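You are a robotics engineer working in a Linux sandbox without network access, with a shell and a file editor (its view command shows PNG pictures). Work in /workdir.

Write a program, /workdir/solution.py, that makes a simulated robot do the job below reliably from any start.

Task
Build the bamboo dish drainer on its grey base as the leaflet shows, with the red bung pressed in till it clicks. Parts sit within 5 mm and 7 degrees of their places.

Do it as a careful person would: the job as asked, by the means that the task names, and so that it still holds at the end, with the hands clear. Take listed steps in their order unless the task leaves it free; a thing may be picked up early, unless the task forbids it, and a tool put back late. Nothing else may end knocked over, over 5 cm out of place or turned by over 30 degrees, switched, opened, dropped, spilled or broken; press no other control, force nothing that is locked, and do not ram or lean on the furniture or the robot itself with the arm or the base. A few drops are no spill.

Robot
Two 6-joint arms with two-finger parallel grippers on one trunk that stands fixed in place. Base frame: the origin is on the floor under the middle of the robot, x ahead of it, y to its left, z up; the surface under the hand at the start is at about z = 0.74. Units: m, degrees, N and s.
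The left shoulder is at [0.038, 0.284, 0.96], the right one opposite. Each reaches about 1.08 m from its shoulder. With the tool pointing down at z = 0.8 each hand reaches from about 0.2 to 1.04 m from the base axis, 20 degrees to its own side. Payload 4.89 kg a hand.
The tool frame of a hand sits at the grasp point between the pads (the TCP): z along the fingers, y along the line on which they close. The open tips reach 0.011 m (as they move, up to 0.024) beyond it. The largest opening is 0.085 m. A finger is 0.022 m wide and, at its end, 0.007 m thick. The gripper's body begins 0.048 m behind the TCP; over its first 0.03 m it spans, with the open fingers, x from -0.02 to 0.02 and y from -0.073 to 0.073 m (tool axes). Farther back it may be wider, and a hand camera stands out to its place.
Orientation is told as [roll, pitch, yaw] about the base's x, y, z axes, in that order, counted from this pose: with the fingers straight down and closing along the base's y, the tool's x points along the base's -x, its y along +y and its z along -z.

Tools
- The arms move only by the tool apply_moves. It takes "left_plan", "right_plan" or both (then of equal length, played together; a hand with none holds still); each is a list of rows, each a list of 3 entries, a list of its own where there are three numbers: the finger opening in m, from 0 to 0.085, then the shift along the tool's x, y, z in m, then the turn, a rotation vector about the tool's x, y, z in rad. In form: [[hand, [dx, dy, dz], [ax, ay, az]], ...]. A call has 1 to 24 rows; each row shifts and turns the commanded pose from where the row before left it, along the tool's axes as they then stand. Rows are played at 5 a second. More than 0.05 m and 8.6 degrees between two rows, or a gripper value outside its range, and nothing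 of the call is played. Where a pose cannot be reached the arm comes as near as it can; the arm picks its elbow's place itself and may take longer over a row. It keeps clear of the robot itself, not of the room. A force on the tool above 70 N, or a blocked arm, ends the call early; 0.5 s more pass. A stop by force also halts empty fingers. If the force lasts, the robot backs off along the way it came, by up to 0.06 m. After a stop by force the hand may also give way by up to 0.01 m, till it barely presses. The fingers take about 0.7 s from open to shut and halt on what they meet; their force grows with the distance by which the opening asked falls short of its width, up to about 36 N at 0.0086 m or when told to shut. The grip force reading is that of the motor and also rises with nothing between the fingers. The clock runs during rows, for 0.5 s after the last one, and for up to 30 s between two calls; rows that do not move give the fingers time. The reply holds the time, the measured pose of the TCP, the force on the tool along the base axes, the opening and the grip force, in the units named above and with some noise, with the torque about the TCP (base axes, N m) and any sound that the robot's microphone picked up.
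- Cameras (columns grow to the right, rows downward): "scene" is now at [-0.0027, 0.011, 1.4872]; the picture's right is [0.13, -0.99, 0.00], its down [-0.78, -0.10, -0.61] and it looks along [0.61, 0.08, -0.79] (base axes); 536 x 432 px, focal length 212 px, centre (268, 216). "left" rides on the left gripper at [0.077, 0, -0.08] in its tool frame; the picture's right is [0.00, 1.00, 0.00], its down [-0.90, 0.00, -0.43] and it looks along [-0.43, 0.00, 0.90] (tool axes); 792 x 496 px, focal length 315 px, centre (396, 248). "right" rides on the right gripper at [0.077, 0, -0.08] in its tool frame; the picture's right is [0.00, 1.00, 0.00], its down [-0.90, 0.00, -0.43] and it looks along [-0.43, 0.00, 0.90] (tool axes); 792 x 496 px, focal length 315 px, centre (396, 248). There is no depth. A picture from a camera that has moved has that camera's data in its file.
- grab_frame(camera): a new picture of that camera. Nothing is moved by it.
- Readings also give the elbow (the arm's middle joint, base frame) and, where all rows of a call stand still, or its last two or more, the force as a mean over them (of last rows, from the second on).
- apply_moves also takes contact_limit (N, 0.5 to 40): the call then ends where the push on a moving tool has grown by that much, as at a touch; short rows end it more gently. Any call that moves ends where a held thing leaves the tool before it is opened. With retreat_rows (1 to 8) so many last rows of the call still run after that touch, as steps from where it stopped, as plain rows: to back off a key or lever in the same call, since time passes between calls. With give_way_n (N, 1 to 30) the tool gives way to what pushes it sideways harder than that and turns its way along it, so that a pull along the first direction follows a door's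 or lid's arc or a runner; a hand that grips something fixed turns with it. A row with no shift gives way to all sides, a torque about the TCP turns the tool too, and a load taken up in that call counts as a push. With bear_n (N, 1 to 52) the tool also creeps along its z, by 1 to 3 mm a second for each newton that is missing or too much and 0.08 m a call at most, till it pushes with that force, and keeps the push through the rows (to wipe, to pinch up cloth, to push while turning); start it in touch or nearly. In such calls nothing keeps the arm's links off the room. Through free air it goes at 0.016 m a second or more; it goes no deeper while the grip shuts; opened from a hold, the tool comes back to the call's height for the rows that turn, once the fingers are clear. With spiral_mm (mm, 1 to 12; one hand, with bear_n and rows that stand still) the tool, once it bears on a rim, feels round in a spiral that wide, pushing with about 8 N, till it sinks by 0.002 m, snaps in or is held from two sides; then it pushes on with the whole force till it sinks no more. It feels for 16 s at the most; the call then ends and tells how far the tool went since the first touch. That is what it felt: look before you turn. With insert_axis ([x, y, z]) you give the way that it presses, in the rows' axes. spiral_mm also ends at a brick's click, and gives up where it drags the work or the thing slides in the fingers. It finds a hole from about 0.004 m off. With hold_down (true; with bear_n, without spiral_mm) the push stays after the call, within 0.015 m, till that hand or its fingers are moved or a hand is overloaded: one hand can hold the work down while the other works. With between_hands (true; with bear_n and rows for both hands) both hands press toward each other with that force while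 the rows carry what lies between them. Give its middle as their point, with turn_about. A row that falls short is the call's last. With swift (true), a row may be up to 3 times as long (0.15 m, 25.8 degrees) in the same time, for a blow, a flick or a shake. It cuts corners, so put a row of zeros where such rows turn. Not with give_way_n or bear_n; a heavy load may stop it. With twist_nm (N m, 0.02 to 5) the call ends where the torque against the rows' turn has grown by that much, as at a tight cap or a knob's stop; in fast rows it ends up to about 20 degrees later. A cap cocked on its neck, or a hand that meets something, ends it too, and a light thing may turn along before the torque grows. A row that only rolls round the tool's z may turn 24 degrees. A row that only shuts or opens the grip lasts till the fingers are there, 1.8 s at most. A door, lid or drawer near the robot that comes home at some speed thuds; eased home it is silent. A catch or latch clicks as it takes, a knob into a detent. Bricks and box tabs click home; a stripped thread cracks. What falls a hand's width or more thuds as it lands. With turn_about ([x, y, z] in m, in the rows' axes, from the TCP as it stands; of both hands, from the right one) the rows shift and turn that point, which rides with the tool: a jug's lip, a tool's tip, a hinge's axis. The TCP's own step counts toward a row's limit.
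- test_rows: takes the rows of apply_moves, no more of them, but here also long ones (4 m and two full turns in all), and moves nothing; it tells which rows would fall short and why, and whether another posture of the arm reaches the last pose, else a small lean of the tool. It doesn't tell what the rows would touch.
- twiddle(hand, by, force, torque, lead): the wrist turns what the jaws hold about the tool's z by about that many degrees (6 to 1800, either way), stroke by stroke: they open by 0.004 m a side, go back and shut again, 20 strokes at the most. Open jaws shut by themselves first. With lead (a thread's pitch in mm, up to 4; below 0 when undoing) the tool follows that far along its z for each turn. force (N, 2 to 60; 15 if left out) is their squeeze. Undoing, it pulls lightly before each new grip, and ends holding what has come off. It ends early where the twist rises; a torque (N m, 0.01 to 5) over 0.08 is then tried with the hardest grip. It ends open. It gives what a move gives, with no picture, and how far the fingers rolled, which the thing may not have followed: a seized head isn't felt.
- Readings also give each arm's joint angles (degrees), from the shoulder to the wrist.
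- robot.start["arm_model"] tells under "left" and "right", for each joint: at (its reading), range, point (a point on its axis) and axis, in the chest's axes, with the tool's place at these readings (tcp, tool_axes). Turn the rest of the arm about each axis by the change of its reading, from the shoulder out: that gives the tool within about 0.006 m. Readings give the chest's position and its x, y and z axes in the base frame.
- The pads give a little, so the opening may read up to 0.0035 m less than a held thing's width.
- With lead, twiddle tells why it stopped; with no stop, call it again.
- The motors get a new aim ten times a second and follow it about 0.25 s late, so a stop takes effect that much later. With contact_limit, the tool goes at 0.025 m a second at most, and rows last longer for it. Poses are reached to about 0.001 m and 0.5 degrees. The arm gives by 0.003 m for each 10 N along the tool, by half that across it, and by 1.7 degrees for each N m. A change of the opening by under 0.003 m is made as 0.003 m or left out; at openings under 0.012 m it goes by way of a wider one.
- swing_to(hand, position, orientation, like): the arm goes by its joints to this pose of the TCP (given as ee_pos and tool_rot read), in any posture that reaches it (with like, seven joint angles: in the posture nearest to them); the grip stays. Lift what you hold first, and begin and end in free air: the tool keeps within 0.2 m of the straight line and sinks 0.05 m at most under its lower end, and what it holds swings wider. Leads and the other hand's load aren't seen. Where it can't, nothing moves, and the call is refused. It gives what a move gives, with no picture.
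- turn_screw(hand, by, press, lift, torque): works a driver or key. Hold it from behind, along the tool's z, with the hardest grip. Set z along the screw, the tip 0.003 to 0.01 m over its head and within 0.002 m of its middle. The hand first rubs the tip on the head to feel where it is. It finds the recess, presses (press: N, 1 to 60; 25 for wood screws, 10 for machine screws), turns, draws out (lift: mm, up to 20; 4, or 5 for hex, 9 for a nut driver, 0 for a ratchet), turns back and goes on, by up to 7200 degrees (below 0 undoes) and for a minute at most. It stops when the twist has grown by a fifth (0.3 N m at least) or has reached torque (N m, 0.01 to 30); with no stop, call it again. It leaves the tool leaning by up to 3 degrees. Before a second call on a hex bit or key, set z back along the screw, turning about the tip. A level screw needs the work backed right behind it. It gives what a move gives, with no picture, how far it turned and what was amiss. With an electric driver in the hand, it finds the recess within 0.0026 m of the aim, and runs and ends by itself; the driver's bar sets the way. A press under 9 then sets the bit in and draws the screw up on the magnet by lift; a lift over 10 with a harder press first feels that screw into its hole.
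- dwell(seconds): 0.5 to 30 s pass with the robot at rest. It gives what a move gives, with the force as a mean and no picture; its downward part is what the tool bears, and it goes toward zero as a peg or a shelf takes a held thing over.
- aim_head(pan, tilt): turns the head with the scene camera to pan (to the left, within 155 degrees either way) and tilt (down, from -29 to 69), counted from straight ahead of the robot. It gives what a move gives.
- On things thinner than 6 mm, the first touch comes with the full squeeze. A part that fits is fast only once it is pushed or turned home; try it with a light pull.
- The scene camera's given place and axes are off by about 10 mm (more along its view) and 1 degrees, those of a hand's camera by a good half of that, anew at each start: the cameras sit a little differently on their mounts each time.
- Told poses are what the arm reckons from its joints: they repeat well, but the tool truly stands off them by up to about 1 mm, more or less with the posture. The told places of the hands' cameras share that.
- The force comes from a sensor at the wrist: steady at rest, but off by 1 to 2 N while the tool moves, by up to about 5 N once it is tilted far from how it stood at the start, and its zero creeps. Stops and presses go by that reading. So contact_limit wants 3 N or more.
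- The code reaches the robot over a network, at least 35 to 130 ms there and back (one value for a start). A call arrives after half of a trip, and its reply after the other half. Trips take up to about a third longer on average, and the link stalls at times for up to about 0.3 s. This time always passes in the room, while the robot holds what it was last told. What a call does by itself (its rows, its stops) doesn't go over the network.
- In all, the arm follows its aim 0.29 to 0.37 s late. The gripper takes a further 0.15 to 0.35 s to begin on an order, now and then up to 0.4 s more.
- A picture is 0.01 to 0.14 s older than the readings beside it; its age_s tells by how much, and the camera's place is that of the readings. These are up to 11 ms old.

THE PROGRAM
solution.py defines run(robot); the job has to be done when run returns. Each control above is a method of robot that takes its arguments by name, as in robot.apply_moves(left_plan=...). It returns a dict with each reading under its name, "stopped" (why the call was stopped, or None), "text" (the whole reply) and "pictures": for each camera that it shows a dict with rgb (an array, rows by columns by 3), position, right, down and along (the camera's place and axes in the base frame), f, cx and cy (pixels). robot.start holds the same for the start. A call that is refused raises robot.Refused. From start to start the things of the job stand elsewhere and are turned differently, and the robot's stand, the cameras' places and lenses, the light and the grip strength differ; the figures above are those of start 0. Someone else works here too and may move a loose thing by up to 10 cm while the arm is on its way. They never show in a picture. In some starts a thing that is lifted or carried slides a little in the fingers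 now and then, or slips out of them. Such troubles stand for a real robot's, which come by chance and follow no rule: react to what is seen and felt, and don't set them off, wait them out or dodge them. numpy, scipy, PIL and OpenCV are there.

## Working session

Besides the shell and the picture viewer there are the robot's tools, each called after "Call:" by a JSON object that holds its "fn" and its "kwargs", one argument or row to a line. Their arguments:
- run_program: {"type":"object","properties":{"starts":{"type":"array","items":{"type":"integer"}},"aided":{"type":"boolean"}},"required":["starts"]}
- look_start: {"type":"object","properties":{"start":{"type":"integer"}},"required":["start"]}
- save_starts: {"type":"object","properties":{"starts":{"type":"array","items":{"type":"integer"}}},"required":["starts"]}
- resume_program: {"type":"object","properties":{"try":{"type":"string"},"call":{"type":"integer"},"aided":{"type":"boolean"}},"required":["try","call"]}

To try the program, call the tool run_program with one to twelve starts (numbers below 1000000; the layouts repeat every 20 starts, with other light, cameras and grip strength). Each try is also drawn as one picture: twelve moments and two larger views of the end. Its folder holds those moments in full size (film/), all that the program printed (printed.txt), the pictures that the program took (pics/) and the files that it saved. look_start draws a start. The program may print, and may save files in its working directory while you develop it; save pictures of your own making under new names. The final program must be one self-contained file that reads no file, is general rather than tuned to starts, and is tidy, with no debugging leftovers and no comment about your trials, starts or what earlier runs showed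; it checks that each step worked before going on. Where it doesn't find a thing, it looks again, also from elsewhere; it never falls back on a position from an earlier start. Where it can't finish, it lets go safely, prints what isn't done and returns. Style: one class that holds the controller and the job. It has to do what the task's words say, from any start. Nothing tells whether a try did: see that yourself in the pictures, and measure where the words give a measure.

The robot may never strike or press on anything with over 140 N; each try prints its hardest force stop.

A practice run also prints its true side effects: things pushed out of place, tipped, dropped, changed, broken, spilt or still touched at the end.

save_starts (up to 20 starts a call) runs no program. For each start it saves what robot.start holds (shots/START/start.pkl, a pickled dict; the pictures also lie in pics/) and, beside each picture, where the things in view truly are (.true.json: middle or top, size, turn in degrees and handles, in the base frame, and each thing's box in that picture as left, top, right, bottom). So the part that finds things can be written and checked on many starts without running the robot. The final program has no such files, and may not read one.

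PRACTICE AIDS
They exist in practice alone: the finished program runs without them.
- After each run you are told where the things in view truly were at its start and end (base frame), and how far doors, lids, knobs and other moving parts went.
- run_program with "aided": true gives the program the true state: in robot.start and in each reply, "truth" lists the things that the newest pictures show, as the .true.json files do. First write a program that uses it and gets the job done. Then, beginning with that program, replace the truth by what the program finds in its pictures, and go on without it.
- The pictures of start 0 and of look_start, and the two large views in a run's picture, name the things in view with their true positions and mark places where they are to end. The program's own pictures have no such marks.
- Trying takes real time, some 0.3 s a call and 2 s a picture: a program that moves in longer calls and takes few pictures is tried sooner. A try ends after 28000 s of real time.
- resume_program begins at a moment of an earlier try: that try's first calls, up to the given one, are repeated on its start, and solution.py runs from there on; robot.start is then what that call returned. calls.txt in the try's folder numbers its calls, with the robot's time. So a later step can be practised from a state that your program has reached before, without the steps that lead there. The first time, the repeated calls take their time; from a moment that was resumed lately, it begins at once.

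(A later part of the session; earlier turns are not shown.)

```bash
cd /workdir && sed -n 1520,1800p solution.py
```

```text
            return None
        tool, hull = thing.pose @ plan.twin @ plan.grip.tool, hand_hull(plan.openings[0])
        others = [other for other in others if hull.room(tool, other.points()) < 5 * MM]
        others.sort(key=lambda other: np.linalg.norm(other.centre - thing.centre))
        return next(filter(None, (self.plan_staging(other, grips(other.shape)) for other in others)), None)

    def plan_filling(self, place):
        """A plan that sets a part into the place, or else one that brings a part nearer to that, or None."""
        shape, loose = place.shape, self.candidates(place.shape)
        plan = self.easiest(loose, self.seat(place) @ shape.twins, firm_grips(shape))
        if plan:
            plan.place = place
            return plan
        stagings = (self.plan_staging(thing, grips(shape)) for thing in loose)
        return next(filter(None, stagings), None) or self.plan_making_room(loose[0])

    def plan_dragging(self, thing):
        """The hand, its pose and the direction for dragging a thing into the open under the shut fingers."""
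        own = thing.points(0.002)
        top = own[np.linalg.norm((own - thing.centre)[:, :2], axis=1) < 0.008, 2].max(initial=thing.centre[2])
        spot = np.r_[thing.centre[:2], top + tip_reach(0)]
        for hand in self.hands_for(thing.centre):
            points, options = self.obstacles(hand, thing), []
            tree = cKDTree(points[points[:, 2] > own[:, 2].min() + 2 * MM])
            way = max(COMPASS @ EX, key=lambda way: sum(tree.query(own + d * way)[0].min() for d in STROKE))
            for ahead, rot in itertools.product(np.arange(9) * MM, COMPASS @ TOOL_DOWN):
                tools = make_pose(rot, spot + np.outer(ahead + STROKE, way))
                room = min(self.room(hand, tool, hand_hull(0), points) for tool in tools[::2])
                if room > 0.7 * MM and arm_posture(hand, tools).possible.all():
                    options.append((min(room, 2 * MM) - ahead / 3, tools[0]))
            if options:
                return hand, max(options, key=lambda option: option[0])[1], way
        raise Mishap(f"there is no way to get at the {thing.shape.name}")

    def plan_riddance(self, place):
        """A plan that sets the held thing into the place, or else one that puts it down."""
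        held = self.held
        options = [SimpleNamespace(tool=invert(held.pose), width=held.grip.width, cost=0)]
        if place and place.shape is held.shape and held.grip.firm:
            plan = self.easiest([held], self.seat(place) @ held.shape.twins, options)
            if plan:
                plan.place = place
                return plan
        plan = self.plan_staging(held, options)
        if not plan:
            raise Mishap(f"there is nowhere to put the {held.shape.name}")
        return plan

    # ------------------------------------------------------------ picking and placing

    def above(self, tool, thing):
        """The tool's pose, drawn back till the fingers are clear of the thing."""
        rise = thing.points()[:, 2].max() - tool[2, 3] + 0.04
        return shifted(tool, np.clip(rise, 0.03, 0.12) * way_out(tool))

    def pick(self, plan):
        thing, grip = plan.thing, plan.grip
        self.use(plan.hand)
        self.openings[self.hand] = plan.openings[0]
        self.travel(self.above(thing.pose @ plan.twin @ grip.tool, thing))
        self.review([self.look()], [thing])
        if thing not in self.things:
            raise Mishap(f"the {thing.shape.name} is no longer where it was")
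        tool = thing.pose @ plan.twin @ grip.tool
        self.glide([self.above(tool, thing), tool], contact_limit=6)
        self.set_opening(0)
        if not -3.5 * MM < self.gap - grip.width < 2.5 * MM:
            self.leads.append(thing.centre)
            self.set_opening(plan.openings[0])
            raise Mishap(f"the fingers have missed the {thing.shape.name}")
        self.things.remove(thing)
        miss = carry_points(invert(self.tool()), tool[:3, 3]) * (1, 0, 1)
        self.held, thing.grip, thing.pose = thing, grip, shifted(invert(grip.tool), miss)
        self.glide([shifted(self.aim, 0.02 * EZ)], contact_limit=15)

    def check_grip(self, view):
        """Measures how the held thing sits in the fingers. If it has slid, that is most likely downward."""
        held, looks = self.held, [(view, view.hand_boxes, view.tool)]
        down = -way_out(view.tool) @ view.tool[:3, :3]
        fits = {slide: fit_pose(held.shape, shifted(held.pose, slide * down), looks, GRIPPED) for slide in SLIDES}
        fit = fits[max(fits, key=lambda slide: fits[slide].proof - 2 * fits[slide].strain - 3 * (slide != 0))]
        if fit.share < 0.8:
            swung = seek_pose(held.shape, held.pose, looks, SWUNG, 6000)
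            fit = swung if swung.share > fit.share + 0.15 else fit
        if fit.share > 0.4:
            held.pose = fit.pose

    def tool_for(self, goal):
        """The pose of the tool, near its present one, that puts the held thing at the goal."""
        return self.held.shape.aligned(goal, self.aim @ self.held.pose) @ invert(self.held.pose)

    def press(self, seated, force, way=(), beyond=4 * MM):
        """Follows the way, then pushes straight down with about that force at most.

        Returns how far the tool stays above the pose seated.
        """
        start = way[-1] if way else self.aim
        drop = start[2, 3] - seated[2, 3] + beyond
        stroke = [shifted(start, -share ** 1.5 * drop * EZ) for share in np.arange(1, 13) / 12]
        self.move([*way, *stroke], contact_limit=force)
        return self.tool()[2, 3] - seated[2, 3]

    def tap_in(self, place, chances, doubt):
        """Presses the held part down where the way in is likeliest; tells whether it came to bear at home.

        chances, one for each of OFFSETS, fall around a miss and rise on the side to which a rim's
        chamfer pushes. The rim may be higher than thought by doubt. A round part that is half way in
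        drops home, whereas such a bar has one end out.
        """
        seated, unloaded = self.tool_for(self.seat(place)), self.force
        offset = OFFSETS[(CATCH @ chances).argmax()]
        start = shifted(seated, offset + (place.depth + 2.5 * MM + doubt) * EZ)
        height = self.press(seated, 7, [shifted(start, (self.aim - start)[2, 3] * EZ), start, start], LEEWAY)
        if HOME < height < place.depth + MM + doubt:
            height = self.press(seated, 10)
        if place.shape is BUNG:
            if height < place.depth - 0.3 * MM + doubt and not self.clicked:
                height = self.press(seated, 32, beyond=0.011)
            if self.clicked or height < 0:
                print("The bung has clicked home." if self.clicked else "The bung is home, but no click was heard.")
                return True
        elif MM - LEEWAY < height < place.depth / 2:
            if height > HOME:
                height = self.press(seated, 16)
            if place.shape.is_round or height < HOME + doubt / 2:
                return True
        miss, push = (OFFSETS - (self.tool() - seated)[:3, 3])[:, :2], (self.force - unloaded)[:2]
        if np.linalg.norm(push) > 1.8 and height < place.depth + MM:
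            chances *= np.exp(np.clip(miss @ unit(push) / (0.6 * MM), -2, 1))
        else:
            chances *= 1 - 0.8 * np.exp(-(np.linalg.norm(miss, axis=1) / (0.75 * MM)) ** 4)
        return False

    def line_up(self, place):
        """Measures the held part and its seat, and again from over the seat if that is further off than thought."""
        for _ in range(3):
            view = self.look()
            self.check_grip(view)
            carrier = JOINTS.get(place.shape, [TRAY])[0]
            near = self.things_near(self.seat(place)[:3, 3], 0.11 if place.shape is RAIL else 0.03)
            self.review([view], [thing for thing in near if thing.shape is carrier])
            if self.leads:
                raise Mishap(f"things have moved around the place of the {place.name}")
            seated = self.tool_for(self.seat(place))
            offset = pose_offset(seated, view.tool)
            if np.linalg.norm(offset[:2]) < 3 * MM and np.linalg.norm(offset[3:]) < 2 * DEG:
                return
            self.glide([shifted(seated, max(-offset[2], place.depth + 0.015) * EZ)], rest=2, step=0.01)

    def set_in(self, plan):
        """Sets the held part into its place, measuring anew from another height after each miss."""
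        place, chances = plan.place, 1 / (1 + dot(OFFSETS, OFFSETS) / (1.3 * MM) ** 2) ** 2
        self.travel(shifted(plan.goal @ invert(self.held.pose), (place.depth + HOVERS[0]) * EZ))
        for attempt, hover in enumerate(HOVERS[1:]):
            self.line_up(place)
            if self.tap_in(place, chances, attempt * 0.3 * MM):
                self.let_go(plan.openings[1], self.seat(place))
                if not self.occupant(place):
                    raise Mishap(f"the {place.name} doesn't sit in its place")
                return
            rise = (self.tool_for(self.seat(place)) - self.aim)[2, 3] + place.depth + hover
            self.glide([shifted(self.aim, max(rise, 0.005) * EZ)], rest=2, step=0.006)
        self.leads.append(self.seat(place)[:3, 3])
        raise Mishap(f"the {place.name} doesn't go in")

    def set_down(self, plan):
        """Puts the held thing down at a clearing."""
        self.travel(shifted(plan.goal @ invert(self.held.pose), 0.025 * EZ))
        self.check_grip(self.look())
        tool = self.tool_for(plan.goal)
        self.press(tool, 3, [shifted(tool, 0.006 * EZ)], beyond=4 * MM if plan.touches else MM)
        self.let_go(plan.openings[1], plan.resting)
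        if self.tray.bears(plan.resting[:3, 3]):
            self.leads.append(self.tray.centre)

    def drag_clear(self, thing):
        """Drags or rolls a thing that is too hemmed in to be gripped."""
        self.leads.append(thing.centre)
        hand, tool, way = self.plan_dragging(thing)
        self.use(hand)
        self.openings[hand] = 0
        self.travel(shifted(tool, 0.025 * EZ))
        if not -3.5 * MM < self.press(tool, 3, [shifted(tool, 0.006 * EZ)]) < 1.5 * MM:
            raise Mishap(f"the fingers haven't come down on the {thing.shape.name}")
        pressed = shifted(self.aim, -1.5 * MM * EZ)
        self.move([pressed, shifted(pressed, STROKE[-1] * way)], step=0.003, contact_limit=20)
        self.back_off()

    def let_go(self, opening, expected):
        """Opens the fingers, draws the hand back and looks where the thing has come to rest."""
        thing, self.held = self.held, None
        thing.pose = thing.shape.aligned(expected, self.tool() @ thing.pose)
        self.things.append(thing)
        if self.aim[2, 3] < self.tool()[2, 3] - 2 * MM:
            self.move([self.tool()])
        self.set_opening(opening)
        self.glide([self.above(self.aim, thing)], rest=2, step=0.012)
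        self.review([self.look()], [thing])

    # ------------------------------------------------------------ the whole job

    def fill(self, place, anew):
        """Takes one step toward filling a place. A held thing is put down if it isn't for there, or if anew."""
        plan = self.plan_riddance(None if anew else place) if self.held else self.plan_filling(place)
        if not plan:
            return self.drag_clear(self.candidates(place.shape)[0])
        if not self.held:
            self.pick(plan)
        (self.set_in if plan.place else self.set_down)(plan)

    def back_off(self):
        """Draws the hand back from where something went amiss: upward, or else toward its parking place."""
        with contextlib.suppress(*self.troubles):
            for way in (way_out(self.aim), unit(PARKED[self.hand] - self.aim[:3, 3])):
                if not self.move([shifted(self.aim, 0.05 * way)], rest=2, step=0.012):
                    break
            if self.held:
                self.check_grip(self.look())

    def attempt(self, step, *arguments):
        """Takes a step and tells whether it worked; if not, it says why and backs off."""
        try:
            step(*arguments)
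        except self.troubles as mishap:
            print("Trouble:", mishap)
            self.back_off()
            return False
        return True

    def open_places(self):
        return [place for place in PLACES if not self.occupant(place)]

    def assemble(self):
        """Fills the places in their order, till a last look finds them all filled or one has had all its tries."""
        tries, worked = collections.Counter(), False
        while max(tries.values(), default=0) < MOST_TRIES:
            if self.leads or not worked:
                self.find_everything()
            place = next(iter(self.open_places()), None)
            name = place.name if place else "last look"
            self.setbacks = min(tries[name], 5)
            if not self.setbacks:
                self.shunned.clear()
            tries[name] += 1
            if place:
                worked = self.attempt(self.fill, place, tries[name] % 3 == 0)
            else:
                worked = self.attempt(self.survey, self.tray.centre, 0.4)
                if worked and not self.open_places():
                    return

    def lower_and_open(self):
        """Lets the held thing go on whatever is right below it."""
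        self.move([shifted(self.aim, (self.bench - self.aim)[2, 3] * EZ)], contact_limit=4)
        if self.held:
            self.let_go(self.gap + 0.008, self.tool() @ self.held.pose)

    def withdraw(self):
        """Puts down what is still held, and takes both hands clear."""
        if self.held:
            self.attempt(self.fill, None, True)
        if self.held:
            self.attempt(self.lower_and_open)
        for hand in (self.hand, OTHER[self.hand]):
            self.hand = hand
            self.attempt(self.park)

    def build(self):
        while self.setbacks < 4:
            if self.attempt(self.find_tray) and self.attempt(self.calibrate_arms):
                self.assemble()
                break
            self.setbacks += 1
        self.withdraw()
        undone = ", ".join(place.name for place in self.open_places())
        print(f"Not in place: {undone}." if undone else "The drainer is built.")


def run(robot):
    DrainerBuilder(robot).build()
```

Call:
{"fn": "run_program", "kwargs": {
  "starts": [5000,5003,5005,5009,5010,5011,5013,5015,5016,5002,5008,5019]
}}

```text
start 5000: the program ran to its end; ended at 563 s after 307 calls; force stops 0; side effects: none; picture: runs/042_start5000/film.png
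truly, at the start (base frame, m): notched drainer foot middle [0.58, 0.417, 0.76], turned -90.0 degrees; drilled drainer rail middle [0.6, 0.521, 0.761], turned 0.0 degrees; notched drainer foot middle [0.58, 0.365, 0.76], turned -90.0 degrees; drilled drainer rail middle [0.6, 0.469, 0.761], turned 0.0 degrees; plate peg middle [0.705, -0.202, 0.799], turned -90.0 degrees; plate peg middle [0.705, -0.252, 0.799], turned -90.0 degrees; plate peg middle [0.657, -0.152, 0.799], turned -90.0 degrees; plate peg middle [0.657, -0.202, 0.799], turned -90.0 degrees; plate peg middle [0.657, -0.252, 0.799], turned -90.0 degrees; tall glass post middle [0.705, -0.152, 0.823], turned -90.0 degrees; plate peg middle [0.657, -0.302, 0.799], turned -90.0 degrees; plate peg middle [0.609, -0.152, 0.799], turned -90.0 degrees; plate peg middle [0.609, -0.202, 0.799], turned -90.0 degrees; plate peg middle [0.609, -0.252, 0.799], turned -90.0 degrees; plate peg middle [0.609, -0.302, 0.799], turned -90.0 degrees; tall glass post middle [0.705, -0.302, 0.823], turned -90.0 degrees
truly, at the end (base frame, m): notched drainer foot middle [0.631, 0.249, 0.758], turned -90.0 degrees; drilled drainer rail middle [0.673, 0.144, 0.763], turned -90.0 degrees; notched drainer foot middle [0.631, 0.039, 0.758], turned -90.0 degrees; drilled drainer rail middle [0.589, 0.144, 0.763], turned -90.0 degrees; plate peg middle [0.589, 0.128, 0.81], turned -65.0 degrees; plate peg middle [0.589, 0.096, 0.81], turned -4.0 degrees; plate peg middle [0.59, 0.192, 0.81], turned -49.0 degrees; plate peg middle [0.59, 0.224, 0.81], turned -56.0 degrees; plate peg middle [0.673, 0.095, 0.81], turned -32.0 degrees; tall glass post middle [0.673, 0.064, 0.834], turned -67.0 degrees; plate peg middle [0.589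, 0.16, 0.81], turned -22.0 degrees; plate peg middle [0.674, 0.16, 0.81], turned -39.0 degrees; plate peg middle [0.673, 0.192, 0.81], turned -44.0 degrees; plate peg middle [0.673, 0.224, 0.81], turned -52.0 degrees; plate peg middle [0.674, 0.128, 0.81], turned -47.0 degrees; tall glass post middle [0.589, 0.064, 0.834], turned -57.0 degrees
The bung has clicked home.
The drainer is built.

start 5003: the program ran to its end; ended at 602 s after 332 calls; force stops 0; side effects: none; picture: runs/042_start5003/film.png
truly, at the start (base frame, m): notched drainer foot middle [0.589, 0.507, 0.76], turned -89.0 degrees; drilled drainer rail middle [0.6, 0.471, 0.761], turned 0.0 degrees; notched drainer foot middle [0.58, 0.315, 0.76], turned -90.0 degrees; drilled drainer rail middle [0.6, 0.419, 0.761], turned 0.0 degrees; plate peg middle [0.677, -0.224, 0.799], turned -90.0 degrees; plate peg middle [0.677, -0.274, 0.799], turned -90.0 degrees; plate peg middle [0.629, -0.174, 0.799], turned -90.0 degrees; plate peg middle [0.629, -0.224, 0.799], turned -90.0 degrees; plate peg middle [0.629, -0.274, 0.799], turned -90.0 degrees; tall glass post middle [0.677, -0.174, 0.823], turned -90.0 degrees; plate peg middle [0.629, -0.324, 0.799], turned -90.0 degrees; plate peg middle [0.581, -0.174, 0.799], turned -90.0 degrees; plate peg middle [0.581, -0.224, 0.799], turned -90.0 degrees; plate peg middle [0.581, -0.274, 0.799], turned -90.0 degrees; plate peg middle [0.581, -0.324, 0.799], turned -90.0 degrees; tall glass post middle [0.677, -0.324, 0.823], turned -90.0 degrees
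truly, at the end (base frame, m): notched drainer foot middle [0.63, -0.012, 0.758], turned -90.0 degrees; drilled drainer rail middle [0.588, 0.093, 0.763], turned 90.0 degrees; notched drainer foot middle [0.63, 0.198, 0.758], turned -90.0 degrees; drilled drainer rail middle [0.672, 0.093, 0.763], turned -90.0 degrees; plate peg middle [0.588, 0.078, 0.81], turned -84.0 degrees; plate peg middle [0.587, 0.045, 0.81], turned -75.0 degrees; plate peg middle [0.672, 0.045, 0.81], turned -53.0 degrees; plate peg middle [0.588, 0.174, 0.81], turned -56.0 degrees; plate peg middle [0.587, 0.142, 0.81], turned -35.0 degrees; tall glass post middle [0.672, 0.013, 0.834], turned -74.0 degrees; plate peg middle [0.588, 0.109, 0.81], turned -23.0 degrees; plate peg middle [0.672, 0.173, 0.81], turned -76.0 degrees; plate peg middle [0.672, 0.141, 0.81], turned -42.0 degrees; plate peg middle [0.672, 0.109, 0.81], turned -55.0 degrees; plate peg middle [0.672, 0.077, 0.81], turned -28.0 degrees; tall glass post middle [0.587, 0.014, 0.834], turned -60.0 degrees
The bung has clicked home.
Trouble: the rail has left the fingers
The drainer is built.

start 5005: the program ran to its end; ended at 535 s after 290 calls; force stops 0; side effects: none; picture: runs/042_start5005/film.png
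truly, at the start (base frame, m): notched drainer foot middle [0.58, 0.417, 0.76], turned -90.0 degrees; drilled drainer rail middle [0.6, 0.521, 0.761], turned 0.0 degrees; notched drainer foot middle [0.58, 0.365, 0.76], turned -90.0 degrees; drilled drainer rail middle [0.6, 0.469, 0.761], turned 0.0 degrees; plate peg middle [0.699, -0.183, 0.799], turned -81.0 degrees; plate peg middle [0.706, -0.232, 0.799], turned -81.0 degrees; plate peg middle [0.643, -0.141, 0.799], turned -81.0 degrees; plate peg middle [0.651, -0.19, 0.799], turned -81.0 degrees; plate peg middle [0.659, -0.24, 0.799], turned -81.0 degrees; tall glass post middle [0.691, -0.134, 0.823], turned -81.0 degrees; plate peg middle [0.666, -0.289, 0.799], turned -81.0 degrees; plate peg middle [0.596, -0.148, 0.799], turned -81.0 degrees; plate peg middle [0.604, -0.198, 0.799], turned -81.0 degrees; plate peg middle [0.611, -0.247, 0.799], turned -81.0 degrees; plate peg middle [0.619, -0.297, 0.799], turned -81.0 degrees; tall glass post middle [0.714, -0.282, 0.823], turned -81.0 degrees
truly, at the end (base frame, m): notched drainer foot middle [0.63, 0.248, 0.758], turned -90.0 degrees; drilled drainer rail middle [0.589, 0.143, 0.763], turned -90.0 degrees; notched drainer foot middle [0.631, 0.038, 0.758], turned -90.0 degrees; drilled drainer rail middle [0.673, 0.144, 0.763], turned -90.0 degrees; plate peg middle [0.589, 0.127, 0.81], turned -73.0 degrees; plate peg middle [0.589, 0.096, 0.81], turned 8.0 degrees; plate peg middle [0.673, 0.096, 0.81], turned -53.0 degrees; plate peg middle [0.588, 0.224, 0.81], turned -47.0 degrees; plate peg middle [0.588, 0.191, 0.81], turned -19.0 degrees; tall glass post middle [0.673, 0.064, 0.834], turned -68.0 degrees; plate peg middle [0.588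, 0.159, 0.81], turned -14.0 degrees; plate peg middle [0.672, 0.224, 0.81], turned -58.0 degrees; plate peg middle [0.673, 0.192, 0.81], turned -27.0 degrees; plate peg middle [0.673, 0.16, 0.81], turned -18.0 degrees; plate peg middle [0.673, 0.128, 0.81], turned -13.0 degrees; tall glass post middle [0.589, 0.063, 0.834], turned -46.0 degrees
The bung has clicked home.
The drainer is built.

start 5009: the program ran to its end; ended at 567 s after 307 calls; force stops 0; side effects: none; picture: runs/042_start5009/film.png
truly, at the start (base frame, m): notched drainer foot middle [0.48, 0.317, 0.76], turned -90.0 degrees; drilled drainer rail middle [0.5, 0.421, 0.761], turned 0.0 degrees; notched drainer foot middle [0.48, 0.265, 0.76], turned -90.0 degrees; drilled drainer rail middle [0.5, 0.369, 0.761], turned 0.0 degrees; plate peg middle [0.607, -0.306, 0.799], turned -85.0 degrees; plate peg middle [0.612, -0.356, 0.799], turned -85.0 degrees; plate peg middle [0.555, -0.261, 0.799], turned -85.0 degrees; plate peg middle [0.559, -0.31, 0.799], turned -85.0 degrees; plate peg middle [0.564, -0.36, 0.799], turned -85.0 degrees; tall glass post middle [0.603, -0.257, 0.823], turned -85.0 degrees; plate peg middle [0.568, -0.41, 0.799], turned -85.0 degrees; plate peg middle [0.507, -0.265, 0.799], turned -85.0 degrees; plate peg middle [0.512, -0.314, 0.799], turned -85.0 degrees; plate peg middle [0.516, -0.364, 0.799], turned -85.0 degrees; plate peg middle [0.52, -0.414, 0.799], turned -85.0 degrees; tall glass post middle [0.616, -0.406, 0.823], turned -85.0 degrees
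truly, at the end (base frame, m): notched drainer foot middle [0.529, 0.149, 0.758], turned -90.0 degrees; drilled drainer rail middle [0.487, 0.044, 0.763], turned -90.0 degrees; notched drainer foot middle [0.53, -0.061, 0.758], turned -90.0 degrees; drilled drainer rail middle [0.571, 0.044, 0.763], turned -90.0 degrees; plate peg middle [0.487, 0.028, 0.81], turned 11.0 degrees; plate peg middle [0.487, -0.004, 0.81], turned 15.0 degrees; plate peg middle [0.571, -0.004, 0.81], turned -48.0 degrees; plate peg middle [0.487, 0.124, 0.81], turned -35.0 degrees; plate peg middle [0.487, 0.092, 0.81], turned -29.0 degrees; tall glass post middle [0.571, -0.036, 0.834], turned -53.0 degrees; plate peg middle [0.487, 0.061, 0.81], turned -10.0 degrees; plate peg middle [0.571, 0.124, 0.81], turned -54.0 degrees; plate peg middle [0.571, 0.092, 0.81], turned -19.0 degrees; plate peg middle [0.571, 0.06, 0.81], turned -20.0 degrees; plate peg middle [0.571, 0.028, 0.81], turned -13.0 degrees; tall glass post middle [0.487, -0.036, 0.834], turned -45.0 degrees
The bung has clicked home.
Trouble: the foot is no longer where it was
The drainer is built.

start 5010: the program ran to its end; ended at 554 s after 298 calls; force stops 0; side effects: none; picture: runs/042_start5010/film.png
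truly, at the start (base frame, m): notched drainer foot middle [0.53, 0.367, 0.76], turned -90.0 degrees; drilled drainer rail middle [0.55, 0.471, 0.761], turned 0.0 degrees; notched drainer foot middle [0.518, 0.3, 0.76], turned -80.0 degrees; drilled drainer rail middle [0.55, 0.419, 0.761], turned 0.0 degrees; plate peg middle [0.62, -0.244, 0.799], turned -88.0 degrees; plate peg middle [0.621, -0.294, 0.799], turned -88.0 degrees; plate peg middle [0.57, -0.195, 0.799], turned -88.0 degrees; plate peg middle [0.572, -0.245, 0.799], turned -88.0 degrees; plate peg middle [0.573, -0.295, 0.799], turned -88.0 degrees; tall glass post middle [0.618, -0.194, 0.823], turned -88.0 degrees; plate peg middle [0.575, -0.345, 0.799], turned -88.0 degrees; plate peg middle [0.522, -0.197, 0.799], turned -88.0 degrees; plate peg middle [0.524, -0.247, 0.799], turned -88.0 degrees; plate peg middle [0.526, -0.297, 0.799], turned -88.0 degrees; plate peg middle [0.527, -0.347, 0.799], turned -88.0 degrees; tall glass post middle [0.623, -0.344, 0.823], turned -88.0 degrees
truly, at the end (base frame, m): notched drainer foot middle [0.581, -0.012, 0.758], turned -90.0 degrees; drilled drainer rail middle [0.623, 0.094, 0.763], turned -90.0 degrees; notched drainer foot middle [0.581, 0.198, 0.758], turned -90.0 degrees; drilled drainer rail middle [0.539, 0.094, 0.763], turned -90.0 degrees; plate peg middle [0.539, 0.078, 0.81], turned -76.0 degrees; plate peg middle [0.539, 0.046, 0.81], turned 8.0 degrees; plate peg middle [0.623, 0.046, 0.81], turned -41.0 degrees; plate peg middle [0.54, 0.174, 0.81], turned -53.0 degrees; plate peg middle [0.54, 0.141, 0.81], turned -20.0 degrees; tall glass post middle [0.623, 0.014, 0.834], turned -73.0 degrees; plate peg middle [0.539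, 0.11, 0.81], turned -21.0 degrees; plate peg middle [0.623, 0.174, 0.81], turned -68.0 degrees; plate peg middle [0.623, 0.142, 0.81], turned -29.0 degrees; plate peg middle [0.623, 0.11, 0.81], turned -28.0 degrees; plate peg middle [0.623, 0.078, 0.81], turned -23.0 degrees; tall glass post middle [0.539, 0.014, 0.834], turned -54.0 degrees
The bung has clicked home.
The drainer is built.

start 5011: the program ran to its end; ended at 1151 s after 561 calls; force stops 0; side effects: none; picture: runs/042_start5011/film.png
truly, at the start (base frame, m): notched drainer foot middle [0.628, 0.34, 0.76], turned -94.0 degrees; drilled drainer rail middle [0.655, 0.442, 0.761], turned -4.0 degrees; notched drainer foot middle [0.624, 0.288, 0.76], turned -94.0 degrees; drilled drainer rail middle [0.651, 0.391, 0.761], turned -4.0 degrees; plate peg middle [0.748, -0.285, 0.799], turned -86.0 degrees; plate peg middle [0.751, -0.335, 0.799], turned -86.0 degrees; plate peg middle [0.697, -0.238, 0.799], turned -86.0 degrees; plate peg middle [0.7, -0.288, 0.799], turned -86.0 degrees; plate peg middle [0.704, -0.338, 0.799], turned -86.0 degrees; tall glass post middle [0.745, -0.235, 0.823], turned -86.0 degrees; plate peg middle [0.707, -0.388, 0.799], turned -86.0 degrees; plate peg middle [0.649, -0.242, 0.799], turned -86.0 degrees; plate peg middle [0.652, -0.292, 0.799], turned -86.0 degrees; plate peg middle [0.656, -0.341, 0.799], turned -86.0 degrees; plate peg middle [0.659, -0.391, 0.799], turned -86.0 degrees; tall glass post middle [0.755, -0.385, 0.823], turned -86.0 degrees
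truly, at the end (base frame, m): notched drainer foot middle [0.83, 0.002, 0.758], turned 116.0 degrees; drilled drainer rail middle [0.746, 0.078, 0.763], turned -64.0 degrees; notched drainer foot middle [0.737, 0.191, 0.758], turned -64.0 degrees; drilled drainer rail middle [0.821, 0.115, 0.763], turned -64.0 degrees; plate peg middle [0.753, 0.064, 0.81], turned -21.0 degrees; plate peg middle [0.767, 0.035, 0.81], turned -92.0 degrees; plate peg middle [0.814, 0.13, 0.81], turned -74.0 degrees; plate peg middle [0.843, 0.072, 0.81], turned -116.0 degrees; plate peg middle [0.725, 0.121, 0.81], turned 7.0 degrees; tall glass post middle [0.857, 0.044, 0.834], turned -73.0 degrees; plate peg middle [0.739, 0.093, 0.81], turned 11.0 degrees; plate peg middle [0.786, 0.187, 0.81], turned -72.0 degrees; plate peg middle [0.8, 0.159, 0.81], turned -65.0 degrees; plate peg middle [0.829, 0.101, 0.81], turned -102.0 degrees; plate peg middle [0.71, 0.15, 0.81], turned -47.0 degrees; tall glass post middle [0.781, 0.007, 0.834], turned -66.0 degrees
The bung has clicked home.
Trouble: the foot has left the fingers
Trouble: things have moved around the place of the foot 2
Trouble: things have moved around the place of the near rail
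Not in place: cup.

start 5013: the program ran to its end; ended at 1958 s after 1003 calls; force stops 0; side effects: none; picture: runs/042_start5013/film.png
truly, at the start (base frame, m): notched drainer foot middle [0.63, 0.417, 0.76], turned -90.0 degrees; drilled drainer rail middle [0.65, 0.521, 0.761], turned 0.0 degrees; notched drainer foot middle [0.63, 0.365, 0.76], turned -90.0 degrees; drilled drainer rail middle [0.65, 0.469, 0.761], turned 0.0 degrees; plate peg middle [0.747, -0.193, 0.799], turned -87.0 degrees; plate peg middle [0.75, -0.243, 0.799], turned -87.0 degrees; plate peg middle [0.697, -0.145, 0.799], turned -87.0 degrees; plate peg middle [0.7, -0.195, 0.799], turned -87.0 degrees; plate peg middle [0.702, -0.245, 0.799], turned -87.0 degrees; tall glass post middle [0.745, -0.143, 0.823], turned -87.0 degrees; plate peg middle [0.704, -0.295, 0.799], turned -87.0 degrees; plate peg middle [0.649, -0.147, 0.799], turned -87.0 degrees; plate peg middle [0.652, -0.197, 0.799], turned -87.0 degrees; plate peg middle [0.654, -0.247, 0.799], turned -87.0 degrees; plate peg middle [0.656, -0.297, 0.799], turned -87.0 degrees; tall glass post middle [0.752, -0.293, 0.823], turned -87.0 degrees
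truly, at the end (base frame, m): notched drainer foot middle [0.836, 0.118, 0.752], turned -166.0 degrees; drilled drainer rail middle [0.748, 0.045, 0.771], turned -160.0 degrees; notched drainer foot middle [0.639, 0.041, 0.755], turned -161.0 degrees; drilled drainer rail middle [0.81, -0.098, 0.764], turned 93.0 degrees; plate peg middle [0.719, -0.015, 0.767], turned 172.0 degrees; tall glass post middle [0.696, -0.05, 0.765], turned -162.0 degrees; plate peg middle [0.809, 0.017, 0.758], turned 152.0 degrees; plate peg middle [0.734, 0.115, 0.752], turned -178.0 degrees; plate peg middle [0.749, -0.004, 0.767], turned -167.0 degrees; tall glass post middle [0.588, 0.446, 0.756], turned -14.0 degrees; steel cutlery pot middle [0.498, 0.053, 0.787], turned -93.0 degrees; red drain bung middle [0.63, -0.025, 0.76], turned -32.0 degrees
Trouble: the bung is no longer where it was
The bung has clicked home.
Trouble: the rail has left the fingers
Trouble: the cup doesn't go in
Trouble: the arm has fallen short of its aim
Trouble: the arm has fallen short of its aim
Trouble: the arm has fallen short of its aim
Trouble: the cup has left the fingers
Trouble: the far peg 3 doesn't sit in its place
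Trouble: things have moved around the place of the far peg 3
Trouble: stopped in row 2 (left hand): the force on the tool changed by as much as was asked; the commanded pose now lies on the row's line, as far along as the tool got
Trouble: stopped in row 2 (right hand): the force on the tool changed by as much as was asked; the commanded pose now lies on the row's line, as far along as the tool got
Trouble: stopped in row 2 (right hand): the force on the tool changed by as much as was asked; the commanded pose now lies on the row's line, as far along as the tool got
Trouble: stopped in row 2 (left hand): the force on the tool changed by as much as was asked; the commanded pose now lies on the row's line, as far along as the tool got
Trouble: stopped in row 2 (left hand): the force on the tool changed by as much as was asked; the commanded pose now lies on the row's line, as far along as the tool got
Trouble: stopped in row 2 (left hand): the force on the tool changed by as much as was asked; the commanded pose now lies on the row's line, as far along as the tool got
Trouble: stopped in row 2 (right hand): the force on the tool changed by as much as was asked; the commanded pose now lies on the row's line, as far along as the tool got
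Trouble: stopped in row 2 (left hand): the force on the tool changed by as much as was asked; the commanded pose now lies on the row's line, as far along as the tool got
Trouble: stopped in row 2 (left hand): the force on the tool changed by as much as was asked; the commanded pose now lies on the row's line, as far along as the tool got
Trouble: the arm has fallen short of its aim
Trouble: stopped in row 2 (right hand): the force on the tool changed by as much as was asked; the commanded pose now lies on the row's line, as far along as the tool got
Not in place: far rail, far peg 1, far peg 2, far peg 3, far peg 4, far peg 5, near peg 1, near peg 2, near peg 3, near peg 4, near peg 5, far post, near post, cup.

start 5015: the program ran to its end; ended at 557 s after 299 calls; force stops 0; side effects: none; picture: runs/042_start5015/film.png
truly, at the start (base frame, m): notched drainer foot middle [0.53, 0.367, 0.76], turned -90.0 degrees; drilled drainer rail middle [0.55, 0.471, 0.761], turned 0.0 degrees; notched drainer foot middle [0.523, 0.292, 0.76], turned 81.0 degrees; drilled drainer rail middle [0.55, 0.419, 0.761], turned 0.0 degrees; plate peg middle [0.634, -0.239, 0.799], turned -87.0 degrees; plate peg middle [0.637, -0.289, 0.799], turned -87.0 degrees; plate peg middle [0.583, -0.192, 0.799], turned -87.0 degrees; plate peg middle [0.586, -0.242, 0.799], turned -87.0 degrees; plate peg middle [0.589, -0.292, 0.799], turned -87.0 degrees; tall glass post middle [0.631, -0.189, 0.823], turned -87.0 degrees; plate peg middle [0.592, -0.342, 0.799], turned -87.0 degrees; plate peg middle [0.535, -0.195, 0.799], turned -87.0 degrees; plate peg middle [0.538, -0.245, 0.799], turned -87.0 degrees; plate peg middle [0.541, -0.295, 0.799], turned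 -87.0 degrees; plate peg middle [0.544, -0.345, 0.799], turned -87.0 degrees; tall glass post middle [0.64, -0.339, 0.823], turned -87.0 degrees
truly, at the end (base frame, m): notched drainer foot middle [0.581, -0.011, 0.758], turned -90.0 degrees; drilled drainer rail middle [0.539, 0.093, 0.763], turned -90.0 degrees; notched drainer foot middle [0.581, 0.199, 0.758], turned 90.0 degrees; drilled drainer rail middle [0.623, 0.093, 0.763], turned -90.0 degrees; plate peg middle [0.54, 0.077, 0.81], turned -76.0 degrees; plate peg middle [0.54, 0.045, 0.81], turned 11.0 degrees; plate peg middle [0.624, 0.045, 0.81], turned -33.0 degrees; plate peg middle [0.54, 0.173, 0.81], turned -40.0 degrees; plate peg middle [0.54, 0.141, 0.81], turned -24.0 degrees; tall glass post middle [0.623, 0.013, 0.834], turned -68.0 degrees; plate peg middle [0.54, 0.109, 0.81], turned -23.0 degrees; plate peg middle [0.623, 0.173, 0.81], turned -68.0 degrees; plate peg middle [0.623, 0.141, 0.81], turned -28.0 degrees; plate peg middle [0.624, 0.109, 0.81], turned -25.0 degrees; plate peg middle [0.624, 0.077, 0.81], turned -21.0 degrees; tall glass post middle [0.54, 0.013, 0.834], turned -50.0 degrees
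The bung has clicked home.
The drainer is built.

start 5016: the program ran to its end; ended at 517 s after 290 calls; force stops 0; side effects: none; picture: runs/042_start5016/film.png
truly, at the start (base frame, m): notched drainer foot middle [0.526, 0.416, 0.76], turned -95.0 degrees; drilled drainer rail middle [0.555, 0.518, 0.761], turned -5.0 degrees; notched drainer foot middle [0.521, 0.364, 0.76], turned -95.0 degrees; drilled drainer rail middle [0.55, 0.466, 0.761], turned -5.0 degrees; plate peg middle [0.64, -0.2, 0.799], turned -81.0 degrees; plate peg middle [0.647, -0.249, 0.799], turned -81.0 degrees; plate peg middle [0.584, -0.158, 0.799], turned -81.0 degrees; plate peg middle [0.592, -0.207, 0.799], turned -81.0 degrees; plate peg middle [0.6, -0.257, 0.799], turned -81.0 degrees; tall glass post middle [0.632, -0.15, 0.823], turned -81.0 degrees; plate peg middle [0.608, -0.306, 0.799], turned -81.0 degrees; plate peg middle [0.537, -0.166, 0.799], turned -81.0 degrees; plate peg middle [0.545, -0.215, 0.799], turned -81.0 degrees; plate peg middle [0.553, -0.264, 0.799], turned -81.0 degrees; plate peg middle [0.561, -0.314, 0.799], turned -81.0 degrees; tall glass post middle [0.655, -0.299, 0.823], turned -81.0 degrees
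truly, at the end (base frame, m): notched drainer foot middle [0.58, 0.039, 0.758], turned -90.0 degrees; drilled drainer rail middle [0.538, 0.144, 0.763], turned -90.0 degrees; notched drainer foot middle [0.58, 0.249, 0.758], turned -90.0 degrees; drilled drainer rail middle [0.622, 0.144, 0.763], turned -90.0 degrees; plate peg middle [0.537, 0.127, 0.81], turned 15.0 degrees; plate peg middle [0.537, 0.095, 0.81], turned 9.0 degrees; plate peg middle [0.622, 0.095, 0.81], turned -32.0 degrees; plate peg middle [0.538, 0.223, 0.81], turned -50.0 degrees; plate peg middle [0.537, 0.192, 0.81], turned -17.0 degrees; tall glass post middle [0.621, 0.064, 0.834], turned -68.0 degrees; plate peg middle [0.537, 0.16, 0.81], turned -26.0 degrees; plate peg middle [0.621, 0.224, 0.81], turned -62.0 degrees; plate peg middle [0.621, 0.192, 0.81], turned -32.0 degrees; plate peg middle [0.621, 0.16, 0.81], turned -26.0 degrees; plate peg middle [0.621, 0.127, 0.81], turned -29.0 degrees; tall glass post middle [0.537, 0.064, 0.834], turned -53.0 degrees
The bung has clicked home.
The drainer is built.

start 5002: the program ran to its end; ended at 566 s after 294 calls; force stops 0; side effects: none; picture: runs/042_start5002/film.png
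truly, at the start (base frame, m): notched drainer foot middle [0.53, 0.417, 0.76], turned -90.0 degrees; drilled drainer rail middle [0.55, 0.521, 0.761], turned 0.0 degrees; notched drainer foot middle [0.53, 0.365, 0.76], turned -90.0 degrees; drilled drainer rail middle [0.55, 0.469, 0.761], turned 0.0 degrees; plate peg middle [0.636, -0.207, 0.799], turned -91.0 degrees; plate peg middle [0.636, -0.257, 0.799], turned -91.0 degrees; plate peg middle [0.589, -0.157, 0.799], turned -91.0 degrees; plate peg middle [0.588, -0.207, 0.799], turned -91.0 degrees; plate peg middle [0.588, -0.257, 0.799], turned -91.0 degrees; tall glass post middle [0.637, -0.157, 0.823], turned -91.0 degrees; plate peg middle [0.587, -0.307, 0.799], turned -91.0 degrees; plate peg middle [0.541, -0.156, 0.799], turned -91.0 degrees; plate peg middle [0.54, -0.206, 0.799], turned -91.0 degrees; plate peg middle [0.54, -0.256, 0.799], turned -91.0 degrees; plate peg middle [0.539, -0.306, 0.799], turned -91.0 degrees; tall glass post middle [0.635, -0.307, 0.823], turned -91.0 degrees
truly, at the end (base frame, m): notched drainer foot middle [0.58, 0.039, 0.758], turned -90.0 degrees; drilled drainer rail middle [0.622, 0.144, 0.763], turned -90.0 degrees; notched drainer foot middle [0.58, 0.249, 0.758], turned -90.0 degrees; drilled drainer rail middle [0.538, 0.144, 0.763], turned -90.0 degrees; plate peg middle [0.538, 0.096, 0.81], turned -78.0 degrees; plate peg middle [0.538, 0.128, 0.81], turned -67.0 degrees; plate peg middle [0.538, 0.16, 0.81], turned -49.0 degrees; plate peg middle [0.538, 0.192, 0.81], turned -46.0 degrees; plate peg middle [0.538, 0.224, 0.81], turned -42.0 degrees; tall glass post middle [0.538, 0.064, 0.834], turned -79.0 degrees; plate peg middle [0.622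, 0.096, 0.81], turned -35.0 degrees; plate peg middle [0.622, 0.128, 0.81], turned -45.0 degrees; plate peg middle [0.622, 0.16, 0.81], turned -46.0 degrees; plate peg middle [0.622, 0.192, 0.81], turned -28.0 degrees; plate peg middle [0.622, 0.224, 0.81], turned -63.0 degrees; tall glass post middle [0.622, 0.064, 0.834], turned -52.0 degrees
The bung has clicked home.
The drainer is built.

start 5008: the program ran to its end; ended at 545 s after 296 calls; force stops 0; side effects: none; picture: runs/042_start5008/film.png
truly, at the start (base frame, m): notched drainer foot middle [0.481, 0.486, 0.752], turned 100.0 degrees; drilled drainer rail middle [0.5, 0.421, 0.761], turned 0.0 degrees; notched drainer foot middle [0.471, 0.274, 0.76], turned -124.0 degrees; drilled drainer rail middle [0.5, 0.369, 0.761], turned 0.0 degrees; plate peg middle [0.595, -0.28, 0.799], turned -83.0 degrees; plate peg middle [0.601, -0.33, 0.799], turned -83.0 degrees; plate peg middle [0.542, -0.236, 0.799], turned -83.0 degrees; plate peg middle [0.548, -0.286, 0.799], turned -83.0 degrees; plate peg middle [0.554, -0.336, 0.799], turned -83.0 degrees; tall glass post middle [0.59, -0.231, 0.823], turned -83.0 degrees; plate peg middle [0.559, -0.385, 0.799], turned -83.0 degrees; plate peg middle [0.494, -0.242, 0.799], turned -83.0 degrees; plate peg middle [0.5, -0.291, 0.799], turned -83.0 degrees; plate peg middle [0.506, -0.341, 0.799], turned -83.0 degrees; plate peg middle [0.512, -0.391, 0.799], turned -83.0 degrees; tall glass post middle [0.607, -0.38, 0.823], turned -83.0 degrees
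truly, at the end (base frame, m): notched drainer foot middle [0.531, -0.061, 0.758], turned 90.0 degrees; drilled drainer rail middle [0.573, 0.044, 0.763], turned -90.0 degrees; notched drainer foot middle [0.531, 0.149, 0.758], turned -90.0 degrees; drilled drainer rail middle [0.489, 0.044, 0.763], turned -90.0 degrees; plate peg middle [0.489, 0.028, 0.81], turned 18.0 degrees; plate peg middle [0.489, -0.004, 0.81], turned 18.0 degrees; plate peg middle [0.573, -0.004, 0.81], turned -30.0 degrees; plate peg middle [0.489, 0.124, 0.81], turned -40.0 degrees; plate peg middle [0.489, 0.092, 0.81], turned -12.0 degrees; tall glass post middle [0.573, -0.035, 0.834], turned -53.0 degrees; plate peg middle [0.489, 0.06, 0.81], turned -19.0 degrees; plate peg middle [0.573, 0.125, 0.81], turned -58.0 degrees; plate peg middle [0.573, 0.092, 0.81], turned -26.0 degrees; plate peg middle [0.573, 0.06, 0.81], turned -23.0 degrees; plate peg middle [0.573, 0.028, 0.81], turned 1.0 degrees; tall glass post middle [0.489, -0.036, 0.834], turned -37.0 degrees
The bung has clicked home.
The drainer is built.

start 5019: the program ran to its end; ended at 537 s after 292 calls; force stops 0; side effects: none; picture: runs/042_start5019/film.png
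truly, at the start (base frame, m): notched drainer foot middle [0.53, 0.417, 0.76], turned -90.0 degrees; drilled drainer rail middle [0.555, 0.55, 0.761], turned 159.0 degrees; notched drainer foot middle [0.54, 0.354, 0.76], turned 77.0 degrees; drilled drainer rail middle [0.55, 0.469, 0.761], turned 0.0 degrees; plate peg middle [0.633, -0.181, 0.799], turned -87.0 degrees; plate peg middle [0.635, -0.231, 0.799], turned -87.0 degrees; plate peg middle [0.582, -0.133, 0.799], turned -87.0 degrees; plate peg middle [0.585, -0.183, 0.799], turned -87.0 degrees; plate peg middle [0.587, -0.233, 0.799], turned -87.0 degrees; tall glass post middle [0.63, -0.131, 0.823], turned -87.0 degrees; plate peg middle [0.59, -0.283, 0.799], turned -87.0 degrees; plate peg middle [0.535, -0.135, 0.799], turned -87.0 degrees; plate peg middle [0.537, -0.185, 0.799], turned -87.0 degrees; plate peg middle [0.539, -0.235, 0.799], turned -87.0 degrees; plate peg middle [0.542, -0.285, 0.799], turned -87.0 degrees; tall glass post middle [0.638, -0.281, 0.823], turned -87.0 degrees
truly, at the end (base frame, m): notched drainer foot middle [0.581, 0.248, 0.758], turned -90.0 degrees; drilled drainer rail middle [0.539, 0.143, 0.763], turned 90.0 degrees; notched drainer foot middle [0.581, 0.038, 0.758], turned 90.0 degrees; drilled drainer rail middle [0.623, 0.143, 0.763], turned -90.0 degrees; plate peg middle [0.539, 0.127, 0.81], turned -73.0 degrees; plate peg middle [0.539, 0.095, 0.81], turned -75.0 degrees; plate peg middle [0.623, 0.095, 0.81], turned -44.0 degrees; plate peg middle [0.539, 0.223, 0.81], turned -51.0 degrees; plate peg middle [0.54, 0.191, 0.81], turned -34.0 degrees; tall glass post middle [0.622, 0.063, 0.834], turned -74.0 degrees; plate peg middle [0.539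, 0.159, 0.81], turned -21.0 degrees; plate peg middle [0.623, 0.223, 0.81], turned -62.0 degrees; plate peg middle [0.623, 0.191, 0.81], turned -44.0 degrees; plate peg middle [0.623, 0.159, 0.81], turned -39.0 degrees; plate peg middle [0.623, 0.127, 0.81], turned -31.0 degrees; tall glass post middle [0.539, 0.063, 0.834], turned -61.0 degrees
The bung has clicked home.
The drainer is built.
```

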